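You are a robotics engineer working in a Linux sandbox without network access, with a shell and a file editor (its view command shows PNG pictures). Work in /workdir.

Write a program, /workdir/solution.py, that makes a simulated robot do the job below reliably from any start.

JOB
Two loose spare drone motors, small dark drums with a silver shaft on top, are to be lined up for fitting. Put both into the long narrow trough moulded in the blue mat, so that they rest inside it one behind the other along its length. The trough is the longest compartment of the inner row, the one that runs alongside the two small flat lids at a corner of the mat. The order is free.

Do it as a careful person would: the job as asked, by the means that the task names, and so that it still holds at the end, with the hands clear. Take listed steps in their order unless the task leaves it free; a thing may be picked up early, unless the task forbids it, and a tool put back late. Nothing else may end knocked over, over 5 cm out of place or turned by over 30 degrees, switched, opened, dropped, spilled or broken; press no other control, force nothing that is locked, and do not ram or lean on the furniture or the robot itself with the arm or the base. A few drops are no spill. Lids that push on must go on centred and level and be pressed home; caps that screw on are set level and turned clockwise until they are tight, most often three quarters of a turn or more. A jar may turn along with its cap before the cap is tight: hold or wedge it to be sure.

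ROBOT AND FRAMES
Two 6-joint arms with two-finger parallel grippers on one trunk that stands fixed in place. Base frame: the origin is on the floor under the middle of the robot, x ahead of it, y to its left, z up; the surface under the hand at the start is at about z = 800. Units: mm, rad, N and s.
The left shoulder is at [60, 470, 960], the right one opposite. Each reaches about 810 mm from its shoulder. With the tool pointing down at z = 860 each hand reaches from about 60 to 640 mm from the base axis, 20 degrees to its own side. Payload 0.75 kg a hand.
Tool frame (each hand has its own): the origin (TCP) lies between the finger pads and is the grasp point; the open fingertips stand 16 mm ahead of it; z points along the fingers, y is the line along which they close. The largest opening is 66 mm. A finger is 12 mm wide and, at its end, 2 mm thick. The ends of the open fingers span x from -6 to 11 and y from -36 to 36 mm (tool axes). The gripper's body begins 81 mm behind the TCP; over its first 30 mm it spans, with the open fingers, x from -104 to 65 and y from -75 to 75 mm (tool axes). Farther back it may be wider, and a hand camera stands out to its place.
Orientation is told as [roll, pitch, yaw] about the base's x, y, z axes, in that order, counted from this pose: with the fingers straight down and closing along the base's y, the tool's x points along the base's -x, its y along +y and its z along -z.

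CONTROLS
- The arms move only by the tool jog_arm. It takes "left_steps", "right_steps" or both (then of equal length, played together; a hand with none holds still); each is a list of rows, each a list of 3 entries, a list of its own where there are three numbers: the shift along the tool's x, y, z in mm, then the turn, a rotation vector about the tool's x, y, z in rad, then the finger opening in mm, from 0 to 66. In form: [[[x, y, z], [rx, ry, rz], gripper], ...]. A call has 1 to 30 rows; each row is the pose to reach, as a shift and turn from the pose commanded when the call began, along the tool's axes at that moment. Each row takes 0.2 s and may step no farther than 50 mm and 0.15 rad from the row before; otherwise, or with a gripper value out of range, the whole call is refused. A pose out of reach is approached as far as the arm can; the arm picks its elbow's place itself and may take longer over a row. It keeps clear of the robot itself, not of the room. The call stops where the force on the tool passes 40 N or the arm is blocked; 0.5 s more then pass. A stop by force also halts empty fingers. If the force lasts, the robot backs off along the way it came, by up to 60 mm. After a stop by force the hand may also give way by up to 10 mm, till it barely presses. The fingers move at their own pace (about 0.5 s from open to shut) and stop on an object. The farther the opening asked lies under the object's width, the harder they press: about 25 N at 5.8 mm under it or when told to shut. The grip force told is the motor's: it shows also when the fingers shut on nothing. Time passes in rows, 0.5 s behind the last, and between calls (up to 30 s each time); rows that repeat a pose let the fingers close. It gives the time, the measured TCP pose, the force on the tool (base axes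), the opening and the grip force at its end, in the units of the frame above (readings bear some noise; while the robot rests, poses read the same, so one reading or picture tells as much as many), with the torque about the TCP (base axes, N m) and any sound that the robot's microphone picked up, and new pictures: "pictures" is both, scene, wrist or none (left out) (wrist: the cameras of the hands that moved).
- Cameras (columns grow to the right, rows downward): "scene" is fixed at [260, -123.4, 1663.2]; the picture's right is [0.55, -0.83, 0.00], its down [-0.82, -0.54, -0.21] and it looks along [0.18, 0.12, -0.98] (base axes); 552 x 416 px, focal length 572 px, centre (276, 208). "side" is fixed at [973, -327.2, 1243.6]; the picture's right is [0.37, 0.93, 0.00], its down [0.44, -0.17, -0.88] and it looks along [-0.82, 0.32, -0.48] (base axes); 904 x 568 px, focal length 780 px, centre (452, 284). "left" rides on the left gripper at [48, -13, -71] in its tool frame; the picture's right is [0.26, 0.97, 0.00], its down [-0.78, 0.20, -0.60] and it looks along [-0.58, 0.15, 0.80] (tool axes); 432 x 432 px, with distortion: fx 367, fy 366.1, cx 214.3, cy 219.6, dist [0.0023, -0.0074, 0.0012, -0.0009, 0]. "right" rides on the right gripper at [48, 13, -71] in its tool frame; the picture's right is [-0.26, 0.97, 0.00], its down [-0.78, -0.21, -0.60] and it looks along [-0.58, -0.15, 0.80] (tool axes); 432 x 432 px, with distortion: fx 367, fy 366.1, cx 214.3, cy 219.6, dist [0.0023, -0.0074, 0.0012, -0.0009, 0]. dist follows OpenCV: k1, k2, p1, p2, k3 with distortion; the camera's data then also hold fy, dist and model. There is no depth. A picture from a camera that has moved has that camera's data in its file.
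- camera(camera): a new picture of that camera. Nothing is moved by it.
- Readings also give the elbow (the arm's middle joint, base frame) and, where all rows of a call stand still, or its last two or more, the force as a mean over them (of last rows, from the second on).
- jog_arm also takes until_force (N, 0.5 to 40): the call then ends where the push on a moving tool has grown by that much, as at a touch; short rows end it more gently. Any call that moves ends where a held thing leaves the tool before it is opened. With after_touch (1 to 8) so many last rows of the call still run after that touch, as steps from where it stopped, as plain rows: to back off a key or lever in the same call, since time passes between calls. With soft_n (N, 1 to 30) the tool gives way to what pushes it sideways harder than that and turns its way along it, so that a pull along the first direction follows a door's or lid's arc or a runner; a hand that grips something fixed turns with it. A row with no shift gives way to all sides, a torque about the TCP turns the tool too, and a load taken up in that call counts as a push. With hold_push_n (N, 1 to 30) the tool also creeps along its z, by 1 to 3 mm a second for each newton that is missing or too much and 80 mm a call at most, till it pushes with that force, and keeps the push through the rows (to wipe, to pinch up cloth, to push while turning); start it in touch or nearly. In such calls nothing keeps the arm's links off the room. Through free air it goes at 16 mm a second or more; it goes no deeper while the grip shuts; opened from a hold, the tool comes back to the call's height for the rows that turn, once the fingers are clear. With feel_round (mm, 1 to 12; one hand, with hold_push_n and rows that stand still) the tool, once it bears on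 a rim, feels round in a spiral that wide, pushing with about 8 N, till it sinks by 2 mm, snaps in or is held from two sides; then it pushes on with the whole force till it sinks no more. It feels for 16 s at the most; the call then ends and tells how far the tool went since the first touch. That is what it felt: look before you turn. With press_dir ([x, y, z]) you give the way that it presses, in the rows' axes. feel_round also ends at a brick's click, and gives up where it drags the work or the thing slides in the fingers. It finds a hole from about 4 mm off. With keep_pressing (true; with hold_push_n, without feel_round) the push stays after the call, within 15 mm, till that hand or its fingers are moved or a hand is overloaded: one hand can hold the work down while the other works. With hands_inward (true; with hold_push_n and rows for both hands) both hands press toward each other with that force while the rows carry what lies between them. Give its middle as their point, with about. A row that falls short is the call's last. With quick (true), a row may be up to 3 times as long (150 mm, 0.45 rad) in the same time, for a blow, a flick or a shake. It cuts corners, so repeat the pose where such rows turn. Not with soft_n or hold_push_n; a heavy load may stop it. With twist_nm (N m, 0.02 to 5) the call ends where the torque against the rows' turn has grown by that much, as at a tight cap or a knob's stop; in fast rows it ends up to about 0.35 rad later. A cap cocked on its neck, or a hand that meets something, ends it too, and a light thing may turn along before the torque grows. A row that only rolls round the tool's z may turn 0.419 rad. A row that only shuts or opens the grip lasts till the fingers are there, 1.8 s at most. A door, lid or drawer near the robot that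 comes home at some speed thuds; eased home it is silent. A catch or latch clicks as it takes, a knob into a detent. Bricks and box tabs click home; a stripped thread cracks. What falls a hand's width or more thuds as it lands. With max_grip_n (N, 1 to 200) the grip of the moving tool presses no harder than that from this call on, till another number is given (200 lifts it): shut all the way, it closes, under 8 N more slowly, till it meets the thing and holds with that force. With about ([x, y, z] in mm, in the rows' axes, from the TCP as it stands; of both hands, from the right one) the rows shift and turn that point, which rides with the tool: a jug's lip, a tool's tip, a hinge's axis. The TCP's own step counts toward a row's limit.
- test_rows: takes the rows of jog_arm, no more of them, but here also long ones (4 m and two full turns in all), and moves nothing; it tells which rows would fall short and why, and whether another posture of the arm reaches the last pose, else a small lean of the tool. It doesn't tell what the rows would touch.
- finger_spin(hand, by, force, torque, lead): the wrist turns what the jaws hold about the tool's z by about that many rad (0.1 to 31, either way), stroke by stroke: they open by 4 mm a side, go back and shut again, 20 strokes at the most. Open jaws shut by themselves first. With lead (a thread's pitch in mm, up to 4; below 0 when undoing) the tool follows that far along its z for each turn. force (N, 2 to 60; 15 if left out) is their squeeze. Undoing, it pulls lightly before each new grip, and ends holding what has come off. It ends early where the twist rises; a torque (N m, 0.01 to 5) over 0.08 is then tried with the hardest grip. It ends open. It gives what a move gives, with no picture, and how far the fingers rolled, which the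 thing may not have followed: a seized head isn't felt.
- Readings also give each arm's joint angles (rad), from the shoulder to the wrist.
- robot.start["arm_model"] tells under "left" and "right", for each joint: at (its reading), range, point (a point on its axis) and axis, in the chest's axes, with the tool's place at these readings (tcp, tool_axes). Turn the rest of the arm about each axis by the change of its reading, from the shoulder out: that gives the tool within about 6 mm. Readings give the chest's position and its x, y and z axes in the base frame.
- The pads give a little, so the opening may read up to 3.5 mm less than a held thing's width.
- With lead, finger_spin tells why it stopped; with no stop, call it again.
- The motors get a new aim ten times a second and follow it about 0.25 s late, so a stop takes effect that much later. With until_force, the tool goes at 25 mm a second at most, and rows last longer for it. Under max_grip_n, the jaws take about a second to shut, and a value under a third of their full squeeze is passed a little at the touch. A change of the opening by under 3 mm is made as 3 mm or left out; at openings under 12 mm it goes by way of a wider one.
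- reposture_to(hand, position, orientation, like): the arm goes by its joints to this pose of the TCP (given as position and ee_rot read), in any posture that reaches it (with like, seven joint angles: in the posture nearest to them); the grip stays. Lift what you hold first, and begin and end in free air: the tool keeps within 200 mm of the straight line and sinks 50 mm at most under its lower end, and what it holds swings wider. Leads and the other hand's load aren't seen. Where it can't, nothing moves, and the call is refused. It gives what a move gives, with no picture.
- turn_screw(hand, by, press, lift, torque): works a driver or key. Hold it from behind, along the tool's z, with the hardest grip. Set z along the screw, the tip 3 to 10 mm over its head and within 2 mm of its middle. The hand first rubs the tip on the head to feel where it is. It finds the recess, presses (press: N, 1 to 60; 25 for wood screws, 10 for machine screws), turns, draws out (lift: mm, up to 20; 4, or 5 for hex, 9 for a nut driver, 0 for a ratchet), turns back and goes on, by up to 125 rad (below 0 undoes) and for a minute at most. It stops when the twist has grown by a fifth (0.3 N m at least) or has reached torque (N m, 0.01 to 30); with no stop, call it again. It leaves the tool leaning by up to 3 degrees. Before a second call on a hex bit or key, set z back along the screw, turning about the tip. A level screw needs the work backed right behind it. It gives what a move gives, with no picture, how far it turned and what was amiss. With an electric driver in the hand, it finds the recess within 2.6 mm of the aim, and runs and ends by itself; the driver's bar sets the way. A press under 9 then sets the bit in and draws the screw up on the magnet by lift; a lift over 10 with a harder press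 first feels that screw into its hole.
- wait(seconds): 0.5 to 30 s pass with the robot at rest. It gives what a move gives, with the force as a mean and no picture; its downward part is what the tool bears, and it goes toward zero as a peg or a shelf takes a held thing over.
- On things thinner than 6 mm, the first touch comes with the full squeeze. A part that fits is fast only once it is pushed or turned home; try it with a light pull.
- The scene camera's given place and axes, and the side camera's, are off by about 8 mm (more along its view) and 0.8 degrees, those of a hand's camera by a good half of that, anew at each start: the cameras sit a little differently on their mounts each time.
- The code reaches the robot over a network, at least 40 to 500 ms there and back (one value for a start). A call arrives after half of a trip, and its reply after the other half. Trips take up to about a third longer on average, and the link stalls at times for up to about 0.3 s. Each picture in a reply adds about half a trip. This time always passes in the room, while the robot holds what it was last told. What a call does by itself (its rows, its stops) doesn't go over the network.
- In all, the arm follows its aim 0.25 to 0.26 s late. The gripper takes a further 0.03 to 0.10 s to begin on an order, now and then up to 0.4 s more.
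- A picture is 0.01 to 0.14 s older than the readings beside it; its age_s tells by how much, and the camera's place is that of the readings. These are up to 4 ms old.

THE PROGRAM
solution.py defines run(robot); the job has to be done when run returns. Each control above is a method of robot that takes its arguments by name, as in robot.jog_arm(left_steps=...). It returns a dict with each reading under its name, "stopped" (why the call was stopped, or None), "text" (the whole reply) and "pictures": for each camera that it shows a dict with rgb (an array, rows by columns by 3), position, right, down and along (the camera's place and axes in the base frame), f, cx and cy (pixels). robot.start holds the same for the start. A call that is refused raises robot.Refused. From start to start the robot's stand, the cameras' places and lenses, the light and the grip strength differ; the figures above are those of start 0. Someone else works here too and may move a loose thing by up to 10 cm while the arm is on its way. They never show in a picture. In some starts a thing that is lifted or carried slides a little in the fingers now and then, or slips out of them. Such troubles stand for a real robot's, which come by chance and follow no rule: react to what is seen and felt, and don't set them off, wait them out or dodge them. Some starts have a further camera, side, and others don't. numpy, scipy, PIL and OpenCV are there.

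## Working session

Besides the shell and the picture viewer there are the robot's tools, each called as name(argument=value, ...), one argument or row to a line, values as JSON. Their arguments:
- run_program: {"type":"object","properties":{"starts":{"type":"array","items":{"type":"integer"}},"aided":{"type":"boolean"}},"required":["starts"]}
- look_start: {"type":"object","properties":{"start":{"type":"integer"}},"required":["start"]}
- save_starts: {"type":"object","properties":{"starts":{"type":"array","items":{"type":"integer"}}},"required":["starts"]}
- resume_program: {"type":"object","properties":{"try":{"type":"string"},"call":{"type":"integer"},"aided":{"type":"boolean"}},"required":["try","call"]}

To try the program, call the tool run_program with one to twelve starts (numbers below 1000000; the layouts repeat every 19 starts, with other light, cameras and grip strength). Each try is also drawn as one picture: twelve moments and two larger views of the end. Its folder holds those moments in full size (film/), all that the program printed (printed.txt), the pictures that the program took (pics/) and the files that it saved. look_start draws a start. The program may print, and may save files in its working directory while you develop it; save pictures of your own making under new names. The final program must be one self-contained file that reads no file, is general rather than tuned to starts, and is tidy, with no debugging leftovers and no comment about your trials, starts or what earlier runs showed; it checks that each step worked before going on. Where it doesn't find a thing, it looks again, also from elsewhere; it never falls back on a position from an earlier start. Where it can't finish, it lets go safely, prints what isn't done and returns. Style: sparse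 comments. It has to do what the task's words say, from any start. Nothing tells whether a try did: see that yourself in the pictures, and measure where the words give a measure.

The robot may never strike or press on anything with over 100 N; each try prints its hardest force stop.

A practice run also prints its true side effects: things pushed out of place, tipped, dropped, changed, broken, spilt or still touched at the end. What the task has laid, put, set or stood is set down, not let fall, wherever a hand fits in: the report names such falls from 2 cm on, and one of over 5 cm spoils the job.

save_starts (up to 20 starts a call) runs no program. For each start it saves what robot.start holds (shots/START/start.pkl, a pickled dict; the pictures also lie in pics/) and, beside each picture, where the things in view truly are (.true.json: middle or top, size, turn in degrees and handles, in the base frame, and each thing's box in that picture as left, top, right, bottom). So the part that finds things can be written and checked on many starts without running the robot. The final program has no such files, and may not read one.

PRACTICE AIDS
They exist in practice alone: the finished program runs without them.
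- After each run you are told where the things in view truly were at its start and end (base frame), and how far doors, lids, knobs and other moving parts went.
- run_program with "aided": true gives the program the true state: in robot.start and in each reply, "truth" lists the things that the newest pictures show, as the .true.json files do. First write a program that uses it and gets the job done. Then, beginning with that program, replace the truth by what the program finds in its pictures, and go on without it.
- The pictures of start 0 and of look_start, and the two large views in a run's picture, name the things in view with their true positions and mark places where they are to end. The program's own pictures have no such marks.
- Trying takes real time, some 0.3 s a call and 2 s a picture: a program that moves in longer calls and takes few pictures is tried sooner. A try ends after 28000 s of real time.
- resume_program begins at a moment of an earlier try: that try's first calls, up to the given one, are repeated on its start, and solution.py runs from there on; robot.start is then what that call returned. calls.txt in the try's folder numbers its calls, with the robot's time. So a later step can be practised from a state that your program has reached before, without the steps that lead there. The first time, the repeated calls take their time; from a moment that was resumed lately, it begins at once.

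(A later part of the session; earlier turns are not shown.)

```bash
cd /workdir; cut -c1-190 runs/007_start5/trace.txt | head -70
```

```text
   #1 t3.0 right by [ -40.  -271.5   29.3] miss [-0.9 -0.7  2.5] F [11.4, 6.1, 2.7] gap 66.1 0.0
   #2 t5.9 left by [-13.  204.  -66.4] miss [1.4 1.2 0.5] F [11.6, -5.0, 5.3] gap 66.1 0.1
loose [array([ -7.5, 184. ,   2. ]), array([ 12.5, 115. ,   2. ])] seated []
   #4 t11.6 left by [ 114.  -365.6  -85.5] miss [ 0.1 -2.8  3. ] F [-17.0, 26.0, -7.1] gap 46.1 0.1
      look True offset [ 9.4  8.5 -1. ] twist [ 1.5  0.1 -0.7] tool [-35.5 130.8 137. ] lead [[-26, -9, -3, -20], [4, 11, 3, -6]]
plan left [ -8. 184.   2.] [ 89.25 194.     2.  ] [ 16. -24. -24.]
   #5 t14.0 left by [  2.8  64.6 -31.7] miss [ 0.5 -1.4 -2.5] F [13.4, -18.0, -0.7] gap 46.1 0.0
      look True offset [ 9.7  7.7 -2.1] twist [ 0.9 -0.2 -1.5] tool [-32.1 193.1 101.7] lead [[-28, -9, -5, -14], [4, 10, 3, -6]]
pick 90 [ -5.  185.   -0.8] [ 0.5 -0.9] [ 0.1  3.3 89.4]
   #6 t16.0 left by [ 13.8  -2.3 -45.4] miss [ 0.9 -3.   3.3] F [-12.3, 14.3, 1.5] gap 46.1 0.0
      look True offset [10.1  8.2 -2. ] twist [ 0.8 -0.4 -1.6] tool [-17.  188.4  59.7] lead [[-28, -5, -5, -12], [5, 10, -1, -6]]
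pick 42 [ -3.5 184.7  -1.9] [-1.4  0.3] [ 2.5  2.6 46. ]
   #7 t18.5 left by [  8.2  -1.4 -35.2] miss [ 0.7 -1.2  1.1] F [-12.2, 14.2, 1.9] gap 46.1 0.1
      look True offset [10.7  8.3 -2.2] twist [ 0.8 -0.5 -1.7] tool [ -7.5 185.9  25.4] lead [[-28, -5, -3, -10], [6, 10, -1, -6]]
pick 10 [ -4.1 185.   -0.5] [-1.1  0.3] [2.2 0.6 8.8]
   #8 t20.4 left by [  0.6   0.4 -11.1] miss [ 1.  -1.   3.2] F [-9.6, 9.9, 6.5] gap 46.3 0.7
      look True offset [10.9  8.4 -2.1] twist [ 0.8 -0.6 -1.6] tool [ -5.6 185.4  17.6] lead [[-28, -5, -3, -10], [6, 10, -1, -6]]
pick -2.0 [ -4.3 185.2  -0. ] [-0.7  0.3] [1.9 0.3 0.4]
      look True offset [11.2  8.5 -2.2] twist [ 0.8 -0.5 -1.6] tool [ -2.7 185.7  17.5] lead [[-28, -5, -3, -10], [6, 10, -1, -6]]
held [0.1 0.4 1.2] [ -2.1 185.7   0. ] [-1.   0.9]
   #10 t24.6 left by [ 0. -0. 14.] miss [-1.1  1.  -4.2] F [-0.8, 1.5, -9.2] gap 26.5 32.4
      look True offset [11.2  8.2 -2.2] twist [ 0.9 -0.5 -1.6] tool [ -3.9 186.3  27.3] lead [[-31, -6, -3, -10], [6, 10, -1, -2]]
held [0.2 0.4 1. ] [ -3.5 186.4  10.1] [-0.4  0.6]
   #11 t26.3 left by [ 0.  -0.   4.2] miss [ 0.3 -0.4 -0.2] F [0.6, -0.8, -9.4] gap 26.5 32.8
      look True offset [10.9  8.7 -2.4] twist [ 0.9 -0.6 -1.6] tool [ -3.9 186.5  31.1] lead [[-31, -5, -3, -10], [6, 10, -1, 0]]
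held [0.2 0.4 1. ] [ -3.6 186.6  13.8] [-0.5  0.5]
   #12 t29.5 left by [90.5  8.5 -0.5] miss [-1.8 -3.2  3.4] F [-21.8, 18.7, 2.4] gap 26.1 32.6
      look True offset [ 9.7  7.8 -1. ] twist [ 1.1 -0.8 -1.4] tool [ 83.6 191.   35.4] lead [[-31, -6, -3, -10], [9, 10, -3, 1]]
trouble: the held motor can't be made out
   #13 t31.9 left by [  0.  -0. -17.] miss [ 6.5 -3.  15.5] F [8.2, -7.7, 12.2] gap 26.1 32.8
   #15 t35.6 left by [-18.4   9.2  66.9] miss [-0.5  0.5 -4.6] F [21.1, -18.2, -2.3] gap 37.1 0.1
      look True offset [ 9.6  7.5 -1.5] twist [ 1.  -0.6 -1.4] tool [ 68.1 201.5  80.2] lead [[-36, -6, -3, -10], [9, 13, -3, -3]]
plan left [ 79. 194.  -1.] [ 89.25 194.     2.  ] [ 16. -36. -24.]
   #16 t38.0 left by [-11.8   8.6  21.9] miss [1.5 2.2 0.8] F [20.6, -18.9, 0.4] gap 46.1 0.2
      look True offset [10.1  8.1 -0.8] twist [ 1.  -0.7 -1.4] tool [ 58.2 212.9 103.6] lead [[-36, -6, -3, -8], [9, 11, -3, -3]]
pick 90 [ 78.8 192.8  -2.1] [11.   0.1] [ 0.5 -4.2 92.5]
   #17 t40.1 left by [  8.8 -11.6 -48.6] miss [-0.1 -1.2 -1.6] F [-17.4, 15.9, 1.5] gap 46.1 0.1
      look True offset [10.1  8.3 -1.2] twist [ 0.8 -0.9 -1.5] tool [ 67.  200.3  53. ] lead [[-36, -2, -3, -9], [5, 11, -3, -3]]
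pick 42 [ 78.6 193.   -0.8] [11.3  0.1] [-0.1  0.7 38.5]
   #18 t42.5 left by [  7.   -4.  -27.4] miss [-0.2 -0.4  0.5] F [-13.9, 11.6, 3.2] gap 46.1 0.1
      look True offset [11.   8.1 -1.5] twist [ 0.7 -1.1 -1.4] tool [ 74.7 195.8  25.8] lead [[-36, -7, -3, -5], [8, 11, -3, -3]]
pick 10 [ 78.7 193.1   0. ] [11.3  0.2] [0.9 0.1 9.2]
   #19 t44.5 left by [  1.5  -0.9 -11.1] miss [ 0.6 -1.2  4.6] F [-25.7, 22.6, 7.2] gap 46.1 0.0
      look True offset [10.6  8.5 -1. ] twist [ 0.6 -1.1 -1.4] tool [ 76.4 194.1  19.8] lead [[-36, -7, -3, -5], [8, 11, -3, -3]]
pick -2.0 [ 78.5 193.4   0.5] [11.2  0. ] [1.6 0.6 2.3]
   #20 t46.3 left by [-0.3  1.  -6.6] miss [ 0.4 -1.   6.4] F [-7.9, 6.4, 14.7] gap 46.1 0.0
      look True offset [10.5  8.6 -0.9] twist [ 0.6 -1.2 -1.4] tool [ 76.4 194.1  19.7] lead [[-36, -7, -3, -5], [8, 11, -3, -3]]
pick -4.0 [ 78.5 193.3   0.5] [11.2  0.1] [1.5 0.6 2.1]
   #21 t48.4 left by [-0.3  1.  -8.5] miss [ 0.7 -1.2  8.2] F [0.4, -0.9, 23.4] gap 46.1 0.1
      look True offset [10.   8.8 -0.7] twist [ 0.6 -1.2 -1.5] tool [ 76.3 194.2  19.6] lead [[-36, -7, -3, -5], [8, 11, -3, -3]]
pick -6.0 [ 78.3 193.5   0.6] [11.3 -0. ] [1.5 0.6 1.8]
      look True offset [ 9.8  8.8 -0.9] twist [ 0.8 -1.1 -1.6] tool [ 70.7 185.8  19.5] lead [[-36, -7, -3, -5], [8, 11, -3, -3]]
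held [-4.9  1.6  0.9] [ 72.1 184.3   1.6] [12.5 -0.2]
trouble: row 1 steps farther than a row can; nothing moved
   #23 t52.8 left by [ 0.  -0.  -1.2] miss [0.1 0.  1.2] F [-9.3, 2.3, 19.7] gap 26.6 32.3
trouble: row 1 steps farther than a row can; nothing moved
trouble: row 1 steps farther than a row can; nothing moved
trouble: row 1 steps farther than a row can; nothing moved
trouble: row 1 steps farther than a row can; nothing moved
trouble: row 1 steps farther than a row can; nothing moved
trouble: row 1 steps farther than a row can; nothing moved
trouble: row 1 steps farther than a row can; nothing moved
trouble: row 1 steps farther than a row can; nothing moved
trouble: row 1 steps farther than a row can; nothing moved
trouble: row 1 steps farther than a row can; nothing moved
trouble: row 1 steps farther than a row can; nothing moved
trouble: row 1 steps farther than a row can; nothing moved
trouble: row 1 steps farther than a row can; nothing moved
trouble: row 1 steps farther than a row can; nothing moved
trouble: row 1 steps farther than a row can; nothing moved
```

```bash
cd /workdir; ls; ls dev runs; cat dev/build.sh; cat dev/p1_vision.py
```

```text
ba.pkl
dev
lay.py
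m0.png
m1.png
ortho_scene.png
ortho_side.png
pics
runs
shots
solution.py
start0
dev:
ba.py
base.py
build.sh
core.py
dbg.py
fr.py
kin.py
mont.py
ortho.py
p1_vision.py
p2_arm.py
p3_task.py
p9_debug.py
t1.py
t2.py
t3.py
t4.py
t5.py
t6.py
t7.py
vis.py
x1.py
x2.py

runs:
002_start0
003_start0
003_start1
003_start2
004_start0
004_start1
005_start0
005_start3
006_start3
007_start0
007_start1
007_start2
007_start3
007_start4
007_start5
cd /workdir; cat dev/p1_vision.py dev/p2_arm.py dev/p3_task.py > dev/core.py; cp dev/core.py solution.py
[ "$1" = final ] || cat dev/p9_debug.py >> solution.py
python3 -c "import ast;ast.parse(open('solution.py').read())"
"""Sets two drone motors into the long trough of the blue work mat.

Every camera is placed against the mat's moulded edges, so all aiming is done in the mat's
frame: origin under its middle, x toward the trough, y toward the lids' corner, z up (mm).
"""
from collections import namedtuple

import cv2
import numpy as np
from scipy.spatial import cKDTree
from scipy.spatial.transform import Rotation

TABLE_Z = 800.0
MAT_HALF = np.array([152.5, 225.0])
FLOOR = 2.0
TROUGH_LOW, TROUGH_HIGH = np.array([70.7, 48.1]), np.array([107.8, 218.9])
TROUGH_X = (TROUGH_LOW[0] + TROUGH_HIGH[0]) / 2
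BERTHS = (73.0, 132.0, 194.0)  # places along the trough that the lids' tabs don't overhang
BASE_R, DRUM_R, RIM_R, DRUM_H, SHAFT_H = 13.0, 14.0, 13.6, 16.0, 31.0
TIP_Z = 16.0

RIDGE, OUTLINE, RIM = range(3)
# axis square to the edge, place on it, height, side of the lighter face, kind, stretches
MAT_EDGES = (
    (0, 65.9, 6.0, 1, RIDGE, ((-160, 214),)),
    (0, 70.7, 6.0, -1, RIDGE, ((52, 214), (-47, 41), (-138, -57), (-172, -147))),
    (0, 107.8, 5.9, 1, RIDGE, ((52, 80), (110, 154), (186, 214), (-47, 41), (-138, -57), (-172, -147))),
    (0, 113.6, 5.9, -1, RIDGE, ((-8, 70), (-172, -41))),
    (0, 144.8, 5.9, 1, RIDGE, ((-8, 70), (-172, -41))),
    (0, 110.8, 8.5, 1, RIDGE, ((110, 144), (185, 219))),
    (0, 103.8, 8.5, 1, RIDGE, ((91, 100), (166, 175))),
    (0, -146.2, 3.0, -1, RIDGE, ((-170, 212),)),
    (1, 218.9, 5.5, 1, RIDGE, ((74, 104),)),
    (1, 219.7, 2.5, 1, RIDGE, ((-138, 60),)),
    (1, 48.1, 5.7, -1, RIDGE, ((74, 99),)),
    (1, 43.4, 5.7, 1, RIDGE, ((74, 99),)),
    (1, -51.2, 5.9, -1, RIDGE, ((74, 105),)),
    (1, -54.9, 5.9, 1, RIDGE, ((74, 105),)),
    (1, -141.4, 5.9, -1, RIDGE, ((74, 105),)),
    (1, -145.1, 5.9, 1, RIDGE, ((74, 105),)),
    (1, -175.5, 6.0, -1, RIDGE, ((-138, 58), (74, 105), (117, 142))),
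    (1, -180.9, 6.0, 1, RIDGE, ((-138, 65),)),
    (1, 150.4, 8.5, 1, RIDGE, ((115, 150),)),
    (1, 147.7, 8.5, -1, RIDGE, ((115, 150),)),
    (1, 74.7, 8.5, 1, RIDGE, ((116, 143),)),
    (1, -11.0, 5.9, -1, RIDGE, ((117, 142),)),
    (1, -39.1, 5.9, 1, RIDGE, ((117, 142),)),
    (0, 152.5, 6.6, -1, OUTLINE, ((-215, 70),)),
    (0, 153.5, 9.6, -1, OUTLINE, ((78, 144), (154, 219))),
    (0, -152.5, 3.2, 1, OUTLINE, ((-170, 215),)),
    (1, 225.0, 3.5, -1, OUTLINE, ((-143, 60),)),
    (1, 225.0, 6.1, -1, OUTLINE, ((70, 108),)),
    (1, 224.8, 7.3, -1, OUTLINE, ((116, 150),)),
    (1, -225.0, 7.1, 1, OUTLINE, ((-143, 143),)),
)

Fit = namedtuple("Fit", "camera count share points")
norm = np.linalg.norm
inv = np.linalg.inv


def rot(vector):
    return Rotation.from_rotvec(vector).as_matrix()


def rotvec(matrix):
    return Rotation.from_matrix(matrix).as_rotvec()


def frame(axes=np.eye(3), place=(0, 0, 0)):
    pose = np.eye(4)
    pose[:3, :3], pose[:3, 3] = axes, place
    return pose


def apply(pose, points):
    return np.asarray(points) @ pose[:3, :3].T + pose[:3, 3]


def nudge(pose, pivot, change):
    """Turns a pose about the pivot by change[:3] and shifts it by change[3:]."""
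    turn = rot(change[:3])
    return frame(turn, pivot - turn @ pivot + change[3:]) @ pose


def spread(turn, shift):
    return np.r_[np.broadcast_to(turn, 3), np.broadcast_to(shift, 3)].astype(float)


# An edge model has a row for each point: place, tangent, way to the lighter side, kind.

def segment(start, end, light, kind, pitch=1.0):
    start, end = np.array(start, float), np.array(end, float)
    length = norm(end - start)
    rest = np.r_[(end - start) / length, light, kind]
    return np.array([np.r_[p, rest] for p in np.linspace(start, end, int(length / pitch) + 1)])


MAT_POINTS = np.vstack([
    segment(*[((at, t, z), (t, at, z))[axis] for t in stretch], np.eye(3)[axis] * side, kind)
    for axis, at, z, side, kind, stretches in MAT_EDGES for stretch in stretches])


def mat_model(eye):
    model = MAT_POINTS.copy()
    faces_eye = ((eye - model[:, :3]) * model[:, 6:9]).sum(1) < 0
    model[faces_eye & (model[:, 9] == OUTLINE), 2] = 0.3
    return model


def finger_model(gap):
    parts = []
    for side in (-1, 1):
        y = side * gap / 2
        parts += [
            segment((-4.3, y, TIP_Z), (4.3, y, TIP_Z), (0, -side, 1), OUTLINE, 0.4),
            segment((-5.2, y, TIP_Z - 1), (-9, y, TIP_Z - 20), (-1, -side, 0), OUTLINE, 0.4),
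            segment((4.6, y + side, TIP_Z - 1), (9.5, y + side * 7.3, TIP_Z - 20), (1, side, 0), OUTLINE, 0.4)]
    return np.vstack(parts)


def motor_model(eye):
    """The drum's visible rims, with the origin in the middle of its top."""
    rows = []
    for angle in np.linspace(0, 2 * np.pi, 120, endpoint=False):
        out = np.array([np.cos(angle), np.sin(angle), 0])
        along = np.array([-out[1], out[0], 0])
        if out @ eye > DRUM_R + 0.15 * eye[2]:
            rows.append(np.r_[out * RIM_R - (0, 0, 1), along, -out, RIM])
        elif out @ eye < DRUM_R:
            rows.append(np.r_[out * RIM_R, along, out, OUTLINE])
    return np.array(rows)


def sample(image, pixels):
    pixels = np.asarray(pixels, np.float32)
    grid = pixels.reshape(-1, pixels.shape[-2], 2)
    return cv2.remap(image, grid, None, cv2.INTER_LINEAR, borderValue=0).reshape(pixels.shape[:-1])


class Picture:
    def __init__(self, data):
        self.f = np.array([data["f"], data.get("fy", data["f"])], float)
        self.centre = np.array([data["cx"], data["cy"]], float)
        axes = np.array([data["right"], data["down"], data["along"]], float).T
        self.told = frame(Rotation.from_matrix(axes).as_matrix(), data["position"])
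        self.rgb = np.ascontiguousarray(data["rgb"][..., :3])
        self.size = np.array(self.rgb.shape[1::-1])
        if data.get("dist") is not None:
            lens = np.array([[self.f[0], 0, self.centre[0]], [0, self.f[1], self.centre[1]], [0, 0, 1]])
            maps = cv2.initUndistortRectifyMap(lens, np.asarray(data["dist"], float), None, lens,
                                               self.rgb.shape[1::-1], cv2.CV_32FC1)
            self.rgb = cv2.remap(self.rgb, *maps, cv2.INTER_LINEAR, borderMode=cv2.BORDER_REPLICATE)
        red, green, blue = cv2.split(cv2.GaussianBlur(self.rgb.astype(np.float32), (0, 0), 0.8))
        tint = blue - red
        bluish = (tint > 30) & (tint > 0.3 * blue) & (green > 0.45 * blue)
        level = float(np.percentile(tint[bluish], 60)) if bluish.any() else 100.0
        self.blue = (bluish & (tint > 0.45 * level)).astype(np.float32)
        self.grey = ((tint < 0.3 * blue + 4) & (tint < 0.45 * level)).astype(np.float32)
        self.channels = (np.log(green + blue + 20), tint / (2 * level), np.log(red + 30) / 3)
        self.distances = {}

    def project(self, camera, points):
        local = (points - camera[:3, 3]) @ camera[:3, :3]
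        return local[..., :2] / np.maximum(local[..., 2:], 1e-3) * self.f + self.centre

    def inside(self, pixels, margin=0):
        return ((pixels > margin) & (pixels < self.size - 1 - margin)).all(-1)

    def in_view(self, camera, model, spacing, margin):
        """Evenly spaced model points with their pixels, normals in the picture and kinds."""
        points = model[:, :3]
        pixels = self.project(camera, points)
        along = self.project(camera, points + model[:, 3:6]) - pixels
        normals = along[:, ::-1] * (1, -1) / (norm(along, axis=1, keepdims=True) + 1e-9)
        normals *= np.sign(((self.project(camera, points + model[:, 6:9]) - pixels) * normals).sum(1))[:, None]
        steps = np.minimum(norm(np.diff(pixels, axis=0, prepend=0), axis=1) / spacing, 1)
        keep = (np.diff(np.floor(np.cumsum(steps)), prepend=-1) > 0) & self.inside(pixels, margin)
        keep &= (points - camera[:3, 3]) @ camera[:3, 2] > 10
        return points[keep], pixels[keep], normals[keep], model[keep, 9].astype(int)

    def jacobian(self, camera, points, pivot):
        pixels = self.project(camera, points)
        return np.stack([(self.project(nudge(camera, pivot, step), points) - pixels) / step.max()
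                         for step in np.diag(spread(1e-4, 1e-2))], -1)

    def edge_distances(self, kind):
        """Distance to the nearest edge of this kind, for each of 16 directions."""
        if kind not in self.distances:
            gx, gy = (cv2.Sobel(self.channels[kind], -1, *order) / 8 for order in ((1, 0), (0, 1)))
            strength = np.hypot(gx, gy)
            allowed, least = np.ones(strength.shape, bool), 0.025
            if kind == RIDGE:
                allowed = cv2.erode(self.blue, np.ones((5, 5))) > 0
                least = max(0.006, 3 * np.median(strength[allowed])) if allowed.any() else 1
            edges = cv2.Canny((gx * 1e4).astype(np.int16), (gy * 1e4).astype(np.int16),
                              least * 0.7e4, least * 1.2e4, L2gradient=True) > 0
            self.distances[kind] = np.minimum(100, [cv2.distanceTransform(
                (~(edges & allowed & (gx * np.cos(a) + gy * np.sin(a) > 0.92 * strength))).astype(np.uint8),
                cv2.DIST_L2, 3) for a in np.arange(16) * np.pi / 8])
        return self.distances[kind]

    def search(self, camera, model, pivot, sigma):
        """Annealed random search for changes of the camera that lay the model on edges."""
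        random = np.random.default_rng(0)
        points, pixels, normals, kinds = self.in_view(camera, model, 6, -40)
        if len(points) < 6:
            return []
        few = random.permutation(len(points))[:260]
        points, pixels, normals, kinds = points[few], pixels[few], normals[few], kinds[few]
        used, slot = np.unique(kinds, return_inverse=True)
        maps = np.concatenate([self.edge_distances(kind) for kind in used])
        layer = np.rint(np.arctan2(normals[:, 1], normals[:, 0]) * 8 / np.pi).astype(int) % 16 + 16 * slot
        jacobian = self.jacobian(camera, points, pivot) * sigma
        across = np.einsum("pi,pij->pj", normals, jacobian)
        gains, modes = np.linalg.eigh(across.T @ across / len(points))
        gains = np.sqrt(np.abs(gains) + 1e-9)
        trials = random.standard_normal((4000, 6))
        for slack in (8, 6, 4.5, 3.3, 2.5, 2, 1.5):
            moved = pixels + (trials @ jacobian.reshape(-1, 6).T).reshape(len(trials), -1, 2)
            column, row = np.moveaxis(np.clip(np.rint(moved), 0, self.size - 1).astype(int), -1, 0)
            scores = (self.inside(moved) / (1 + (maps[layer, row, column] / slack) ** 2)).mean(1)
            ranked = trials[np.argsort(0.004 * (trials ** 2).sum(1) - scores)[:700]]
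            best = []
            while len(ranked) and len(best) < 40:
                best.append(ranked[0])
                ranked = ranked[norm((ranked - ranked[0]) @ modes * gains, axis=1) > 0.6 * slack]
            trials = np.repeat(best, 50, axis=0)
            jitter = random.standard_normal(trials.shape) * np.minimum(0.5, 0.35 * slack / gains)
            trials = np.vstack([best, trials + jitter @ modes.T])
        return [trial * sigma for trial in best[:5]]

    def match(self, camera, model, reach):
        """Looks for each model point's edge along its normal."""
        points, pixels, normals, kinds = self.in_view(camera, model, 3, 3)
        offsets = np.arange(-reach - 3, reach + 3.1, 0.5)
        line = pixels[:, None] + offsets[:, None] * normals[:, None]
        if not len(points):
            return points, pixels, normals, kinds > 0, kinds > 0
        values = np.choose(kinds[:, None], [sample(channel, line) for channel in self.channels])
        blue, inside = sample(self.blue, line) > 0.5, self.inside(line)
        high, low = blue[:, 12:], blue[:, :-12]
        valid = np.choose(kinds[:, None], [high & low, high & ~low, ~high]) & inside[:, 12:] & inside[:, :-12]
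        slope, offsets = (values[:, 8:-4] - values[:, 4:-8]) / 2, offsets[7:-7]
        before, here, after = slope[:, :-2], slope[:, 1:-1], slope[:, 2:]
        peaks = here * ((here >= before) & (here >= after) & valid[:, 1:-1])
        at = np.arange(len(points)), (peaks * (1 - 0.4 * (offsets / reach) ** 2)).argmax(1)
        curve = np.minimum(before[at] - 2 * here[at] + after[at], -1e-6)
        offset = offsets[at[1]] + np.clip((before[at] - after[at]) / curve / 4, -0.5, 0.5)
        found = peaks[at] > np.where(kinds == RIDGE, 0.006, 0.02)
        shown = (kinds == RIM) | blue[:, -1] & (blue[:, 0] | (kinds != RIDGE))
        return points, pixels + offset[:, None] * normals, normals, found, shown

    def refine(self, camera, model, pivot, sigma, change):
        for reach in (5, 3, 2.5, 2):
            points, targets, normals, found, shown = self.match(nudge(camera, pivot, change), model, reach)
            for _ in range(3):
                trial = nudge(camera, pivot, change)
                misses = ((targets - self.project(trial, points)) * normals).sum(1)
                rows = np.einsum("pi,pij->pj", normals, self.jacobian(trial, points, pivot + change[3:]))
                weights = 0.25 * found / (1 + (3 * misses / reach) ** 2)
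                change = change + np.linalg.solve(rows.T * weights @ rows + np.diag(sigma ** -2),
                                                  rows.T @ (weights * misses) - change / sigma ** 2)
        good = found & (np.abs(misses) < 1.2)
        result = Fit(nudge(camera, pivot, change), int(good.sum()),
                     good.sum() / max(1, (shown | good).sum()), points[good])
        return result.count * np.sqrt(result.share) - 0.7 * ((change / sigma) ** 2).sum(), result

    def fit(self, camera, model, pivot, sigma):
        """The camera's pose in the model's frame, from a guess that is good to about sigma."""
        pivot = np.asarray(pivot, float)
        starts = [np.zeros(6)] + self.search(camera, model, pivot, sigma)
        return max((self.refine(camera, model, pivot, sigma, start) for start in starts), key=lambda r: r[0])[1]


def find_mat(picture):
    """The mat's pose in the base frame and the camera's pose in the mat's, or None."""
    cell, cells = 5.0, 300
    ticks = (np.arange(cells) - cells // 2) * cell
    grid = np.stack([*np.meshgrid(ticks, ticks, indexing="ij"), np.full((cells, cells), 4.0)], -1)
    votes = 1.3 * picture.blue - 0.3
    box = tuple(int(n) | 1 for n in 2 * MAT_HALF[::-1] / cell)
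    best = -np.inf, None
    for yaw in np.radians(np.arange(-90, 90, 2)):
        plan = frame(rot([0, 0, yaw]), (450, 0, TABLE_Z))
        cover = cv2.blur(sample(votes, picture.project(picture.told, apply(plan, grid))), box)
        peak = np.unravel_index(cover.argmax(), cover.shape)
        if cover[peak] > best[0]:
            best = cover[peak], plan @ frame(place=(*grid[peak][:2], 0))
    fits = []
    for mat in (best[1], best[1] @ frame(rot([0, 0, np.pi]))):
        camera = inv(mat) @ picture.told
        fits.append((mat, picture.fit(camera, mat_model(camera[:3, 3]), (0, 0, 0), spread(0.02, (6, 6, 12)))))
    (_, worse), (mat, fit) = sorted(fits, key=lambda pair: pair[1].count)
    if fit.count < 150 or fit.share < 0.5 or fit.count < 1.15 * worse.count:
        return None
    seen = picture.told @ inv(fit.camera)
    mat = frame(rot([0, 0, np.arctan2(seen[1, 0], seen[0, 0])]), (*seen[:2, 3], TABLE_Z))
    return mat, fit.camera


def fit_motor(picture, camera, guess, sigma):
    """Refines the pose of a motor's top; the camera and the result share one frame."""
    local = inv(guess) @ camera
    fit = picture.fit(local, motor_model(local[:3, 3]), (0, 0, 0), sigma)
    return camera @ inv(fit.camera), fit


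def spot_motors(picture, camera):
    """Feet of standing motors, best first: grey discs with a light hub and rim round dark spoked gaps."""
    reach = MAT_HALF + 25
    grid = np.stack(np.meshgrid(*[np.arange(-r, r) for r in reach], [FLOOR + DRUM_H], indexing="ij"), -1)[:, :, 0]
    pixels = picture.project(camera, grid)
    radius = np.hypot(*np.mgrid[-21:22, -21:22])

    def mean(image, inner, outer):
        kernel = ((radius >= inner) & (radius <= outer)).astype(np.float32)
        return cv2.filter2D(image, -1, kernel / kernel.sum())

    grey, blue, red = (sample(image, pixels) for image in (picture.grey, picture.blue, 3 * picture.channels[RIM]))
    disc, ring, gaps = mean(grey, 0, 12), mean(blue, 16, 21), mean(red, 6, 10.5)
    hub, rim = mean(red, 0, 4.5) - gaps, mean(red, 12, 13.5) - gaps
    grain = mean(np.abs(red - cv2.GaussianBlur(red, (0, 0), 2)), 5, 10)
    likeness = ring + np.minimum(hub, 0.3) + 3 * np.minimum(grain, 0.2)
    roundness = (disc + 0.5 * ring) * (disc > 0.75) * (ring > 0.35)
    found = []
    while roundness.max() > 0:
        peak = np.unravel_index(roundness.argmax(), roundness.shape)
        if likeness[peak] > 1.05 and rim[peak] > -0.55:
            found.append((likeness[peak], grid[peak] - (0, 0, DRUM_H)))
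        roundness[norm(grid - grid[peak], axis=-1) < 22] = 0
    return [foot for _, foot in sorted(found, key=lambda pair: -pair[0])]
```

```bash
cd /workdir; cat dev/p2_arm.py
```

```text
class Trouble(Exception):
    """A step didn't work out."""


def attitude(heading, lean):
    """Fingers down, leaning out toward the heading, closing level and square to it."""
    return rot([0, 0, heading]) @ rot([0, -lean, 0]) @ np.diag([-1.0, 1, -1])


def blend(start, end, part):
    turn = rot(part * rotvec(end[:3, :3] @ start[:3, :3].T))
    return frame(turn @ start[:3, :3], start[:3, 3] + part * (end[:3, 3] - start[:3, 3]))


def shifted(pose, shift):
    return frame(place=shift) @ pose


def backed(pose, distance):
    return pose @ frame(place=(0, 0, -distance))


class Arm:
    """Moves one arm in the frame of its readings, making up for the friction in its joints."""

    def __init__(self, robot, side):
        self.robot, self.side = robot, side
        self.reply = start = robot.start
        model = start["arm_model"][side]
        chest = frame(np.array(start["chest axes"], float).T, start["chest position"])
        axes = np.array(model["axis"], float) @ chest[:3, :3].T
        self.used = norm(axes, axis=1) > 0.5
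        self.axes = axes[self.used] / norm(axes[self.used], axis=1, keepdims=True)
        self.pivots = apply(chest, model["point"])[self.used]
        self.rest = np.array(model["at"])[self.used]
        self.rest_tool = chest @ frame(Rotation.from_matrix(np.transpose(model["tool_axes"])).as_matrix(), model["tcp"])
        self.shoulder = self.pivots[1]
        self.span = norm(self.pivots[2] - self.pivots[1]) + norm(self.pivots[4] - self.pivots[2])
        self.hand_length = norm(self.rest_tool[:3, 3] - self.pivots[4])
        # how far each joint's command leads it while it turns down (first row) and up
        self.lead = np.array([[-3, -26, -9, -3, -20, -3], [3, 4, 11, 3, -6, 3]]) / 1000
        self.opening = min(self.read("finger_gap"), 66)
        self.aim = self.pose()

    def read(self, name):
        return self.reply[f"{self.side}_{name}"]

    def pose(self):
        turn = Rotation.from_euler("xyz", self.read("ee_rot")).as_matrix()
        return frame(turn @ attitude(0, 0), self.read("position"))

    def forward(self, angles):
        chain, pivots, axes = np.eye(4), [], []
        for pivot, axis, angle in zip(self.pivots, self.axes, angles - self.rest):
            pivots.append(apply(chain, pivot))
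            axes.append(chain[:3, :3] @ axis)
            chain = chain @ nudge(np.eye(4), pivot, np.r_[axis * angle, 0, 0, 0])
        tool = chain @ self.rest_tool
        return tool, np.hstack([np.cross(axes, tool[:3, 3] - pivots), axes]).T

    def inverse(self, goal, angles=None):
        angles = np.array(self.read("joint angles"))[self.used] if angles is None else angles
        for _ in range(40):
            tool, jacobian = self.forward(angles)
            miss = np.r_[goal[:3, 3] - tool[:3, 3], rotvec(goal[:3, :3] @ tool[:3, :3].T)]
            step = np.linalg.lstsq(jacobian, miss, rcond=None)[0]
            angles = angles + step / max(1, np.abs(step).max() / 0.2)
            if np.abs(step).max() < 1e-5:
                return angles
        raise Trouble("a pose is out of reach")

    def send(self, aims, look=False, **options):
        local = [inv(self.aim) @ aim for aim in aims]
        rows = [[pose[:3, 3].tolist(), rotvec(pose[:3, :3]).tolist(), float(self.opening)] for pose in local]
        self.reply = self.robot.jog_arm(**{f"{self.side}_steps": rows}, pictures="wrist" if look else "none", **options)
        self.aim = aims[-1]
        if self.reply["stopped"]:
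            self.aim = self.forward(self.inverse(self.pose()) + self.lead.mean(0))[0]
            raise Trouble(f"the {self.side} arm was stopped: {self.reply['stopped']}")

    def move(self, goals, pace, look=False, learn=True):
        """Goes straight from goal to goal, by about pace mm a row and easing into the last."""
        here = self.pose()
        first = angles = self.inverse(here)
        lead = self.inverse(self.aim, angles) - angles
        aims, way = [], np.zeros(6)
        for goal in goals:
            rows = int(np.ceil(max(norm(goal[:3, 3] - here[:3, 3]) / pace,
                                   norm(rotvec(here[:3, :3].T @ goal[:3, :3])) / 0.08, 1)))
            parts = np.arange(1, rows + 1) / rows
            if goal is goals[-1]:
                parts = np.r_[parts[:-1], 1 - 0.4 / rows, 1 - 0.1 / rows, 1]
            for part in parts:
                after = self.inverse(blend(here, goal, part), angles)
                turns = np.abs(after - angles) > 3e-4
                way = np.where(turns, np.sign(after - angles), way)
                lead = np.where(way > 0, np.maximum(lead, self.lead[1]), lead)
                lead = np.where(way < 0, np.minimum(lead, self.lead[0]), lead)
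                angles = after
                aims.append(self.forward(angles + lead)[0])
            here = goal
        for at in range(0, len(aims), 30):
            self.send(aims[at:at + 30], look and at + 30 >= len(aims))
        reached = self.inverse(self.pose())
        for row, sign in enumerate((-1, 1)):
            learnt = learn & (way == sign) & (sign * (reached - first) > 0.006)
            self.lead[row] += learnt * 0.5 * (angles + lead - reached - self.lead[row])

    def grip(self, opening, look=False):
        self.opening = opening
        self.send([self.aim] * 3, look)

    def park(self):
        here = self.pose()
        rest = frame(attitude(0, 0), (300, np.copysign(370, self.shoulder[1]), TABLE_Z + 220))
        if norm(rest[:3, 3] - here[:3, 3]) > 20:
            rise = [backed(here, 50), shifted(backed(here, 50), (0, 0, 40))] if here[2, 3] < TABLE_Z + 100 else []
            self.move(rise + [rest], 30, learn=False)


class Hand:
    """Guides an arm in the mat's frame by what its camera shows."""

    def __init__(self, robot, side):
        self.arm = Arm(robot, side)
        self.mat = None
        self.mount = None
        # the true tool against its reading: as seen from high up, and as seen last
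        self.anchor = None
        self.error = np.eye(3), np.zeros(3)
        self.picture = None
        self.fixed = False

    def tool(self, error=None):
        twist, offset = error or self.error
        read = inv(self.mat) @ self.arm.pose()
        return frame(read[:3, :3] @ twist, read[:3, 3] + offset)

    def as_read(self, tool):
        twist, offset = self.error
        return self.mat @ frame(tool[:3, :3] @ twist.T, tool[:3, 3] - offset)

    def camera(self):
        return self.tool() @ self.mount

    def stretch(self, tool):
        """The share of its full length that the arm needs for this pose."""
        wrist = backed(self.as_read(tool), self.arm.hand_length)[:3, 3]
        return norm(wrist - self.arm.shoulder) / self.arm.span

    def go(self, *tools, pace=25, look=True, learn=True):
        self.arm.move([self.as_read(tool) for tool in tools], pace, look, learn)
        if look:
            self.look()

    def look(self):
        """Corrects the tool's pose from the newest picture, if the mat can be made out in it."""
        self.picture = Picture(self.arm.reply["pictures"][self.arm.side])
        self.fixed = False
        if self.mount is None and not self.find_fingers():
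            return
        tool = self.tool(self.anchor)
        sigma, least, share = (spread(0.012, 2.5), 80, 0.7) if self.anchor else (spread(0.05, 11), 220, 0.8)
        guess = tool @ self.mount
        fit = self.picture.fit(guess, mat_model(guess[:3, 3]), tool[:3, 3], sigma)
        if fit.count >= least and fit.share > share:
            tool, read = fit.camera @ inv(self.mount), inv(self.mat) @ self.arm.pose()
            self.error = read[:3, :3].T @ tool[:3, :3], tool[:3, 3] - read[:3, 3]
            self.anchor = self.anchor or self.error
            self.fixed = True

    def find_fingers(self):
        guess = inv(self.arm.pose()) @ self.picture.told
        fit = self.picture.fit(guess, finger_model(self.arm.read("finger_gap")), (0, 0, TIP_Z), spread(0.005, 6))
        if fit.share > 0.75 and min((fit.points[:, 1] > 0).sum(), (fit.points[:, 1] < 0).sum()) >= 25:
            self.mount = fit.camera
        return self.mount is not None

    def measure(self, guess, sigma):
        """The pose of the motor's top near the guess, or None."""
        top, fit = fit_motor(self.picture, self.camera(), guess, sigma)
        rim = 2 * np.pi * RIM_R * self.picture.f[0] / norm(fit.camera[:3, 3]) / 3
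        return top if fit.count > max(12, 0.35 * rim) and fit.share > 0.65 else None

    def find(self, foot):
        """The pose of the top of a motor that stands, or leans on a wall, near this place."""
        return self.measure(frame(place=foot + (0, 0, DRUM_H)), spread((0.15, 0.15, 1e-3), 4))

    def motors_in_view(self):
        tops = [self.find(foot) for foot in spot_motors(self.picture, self.camera())[:3]]
        return [top for top in tops if top is not None]
```

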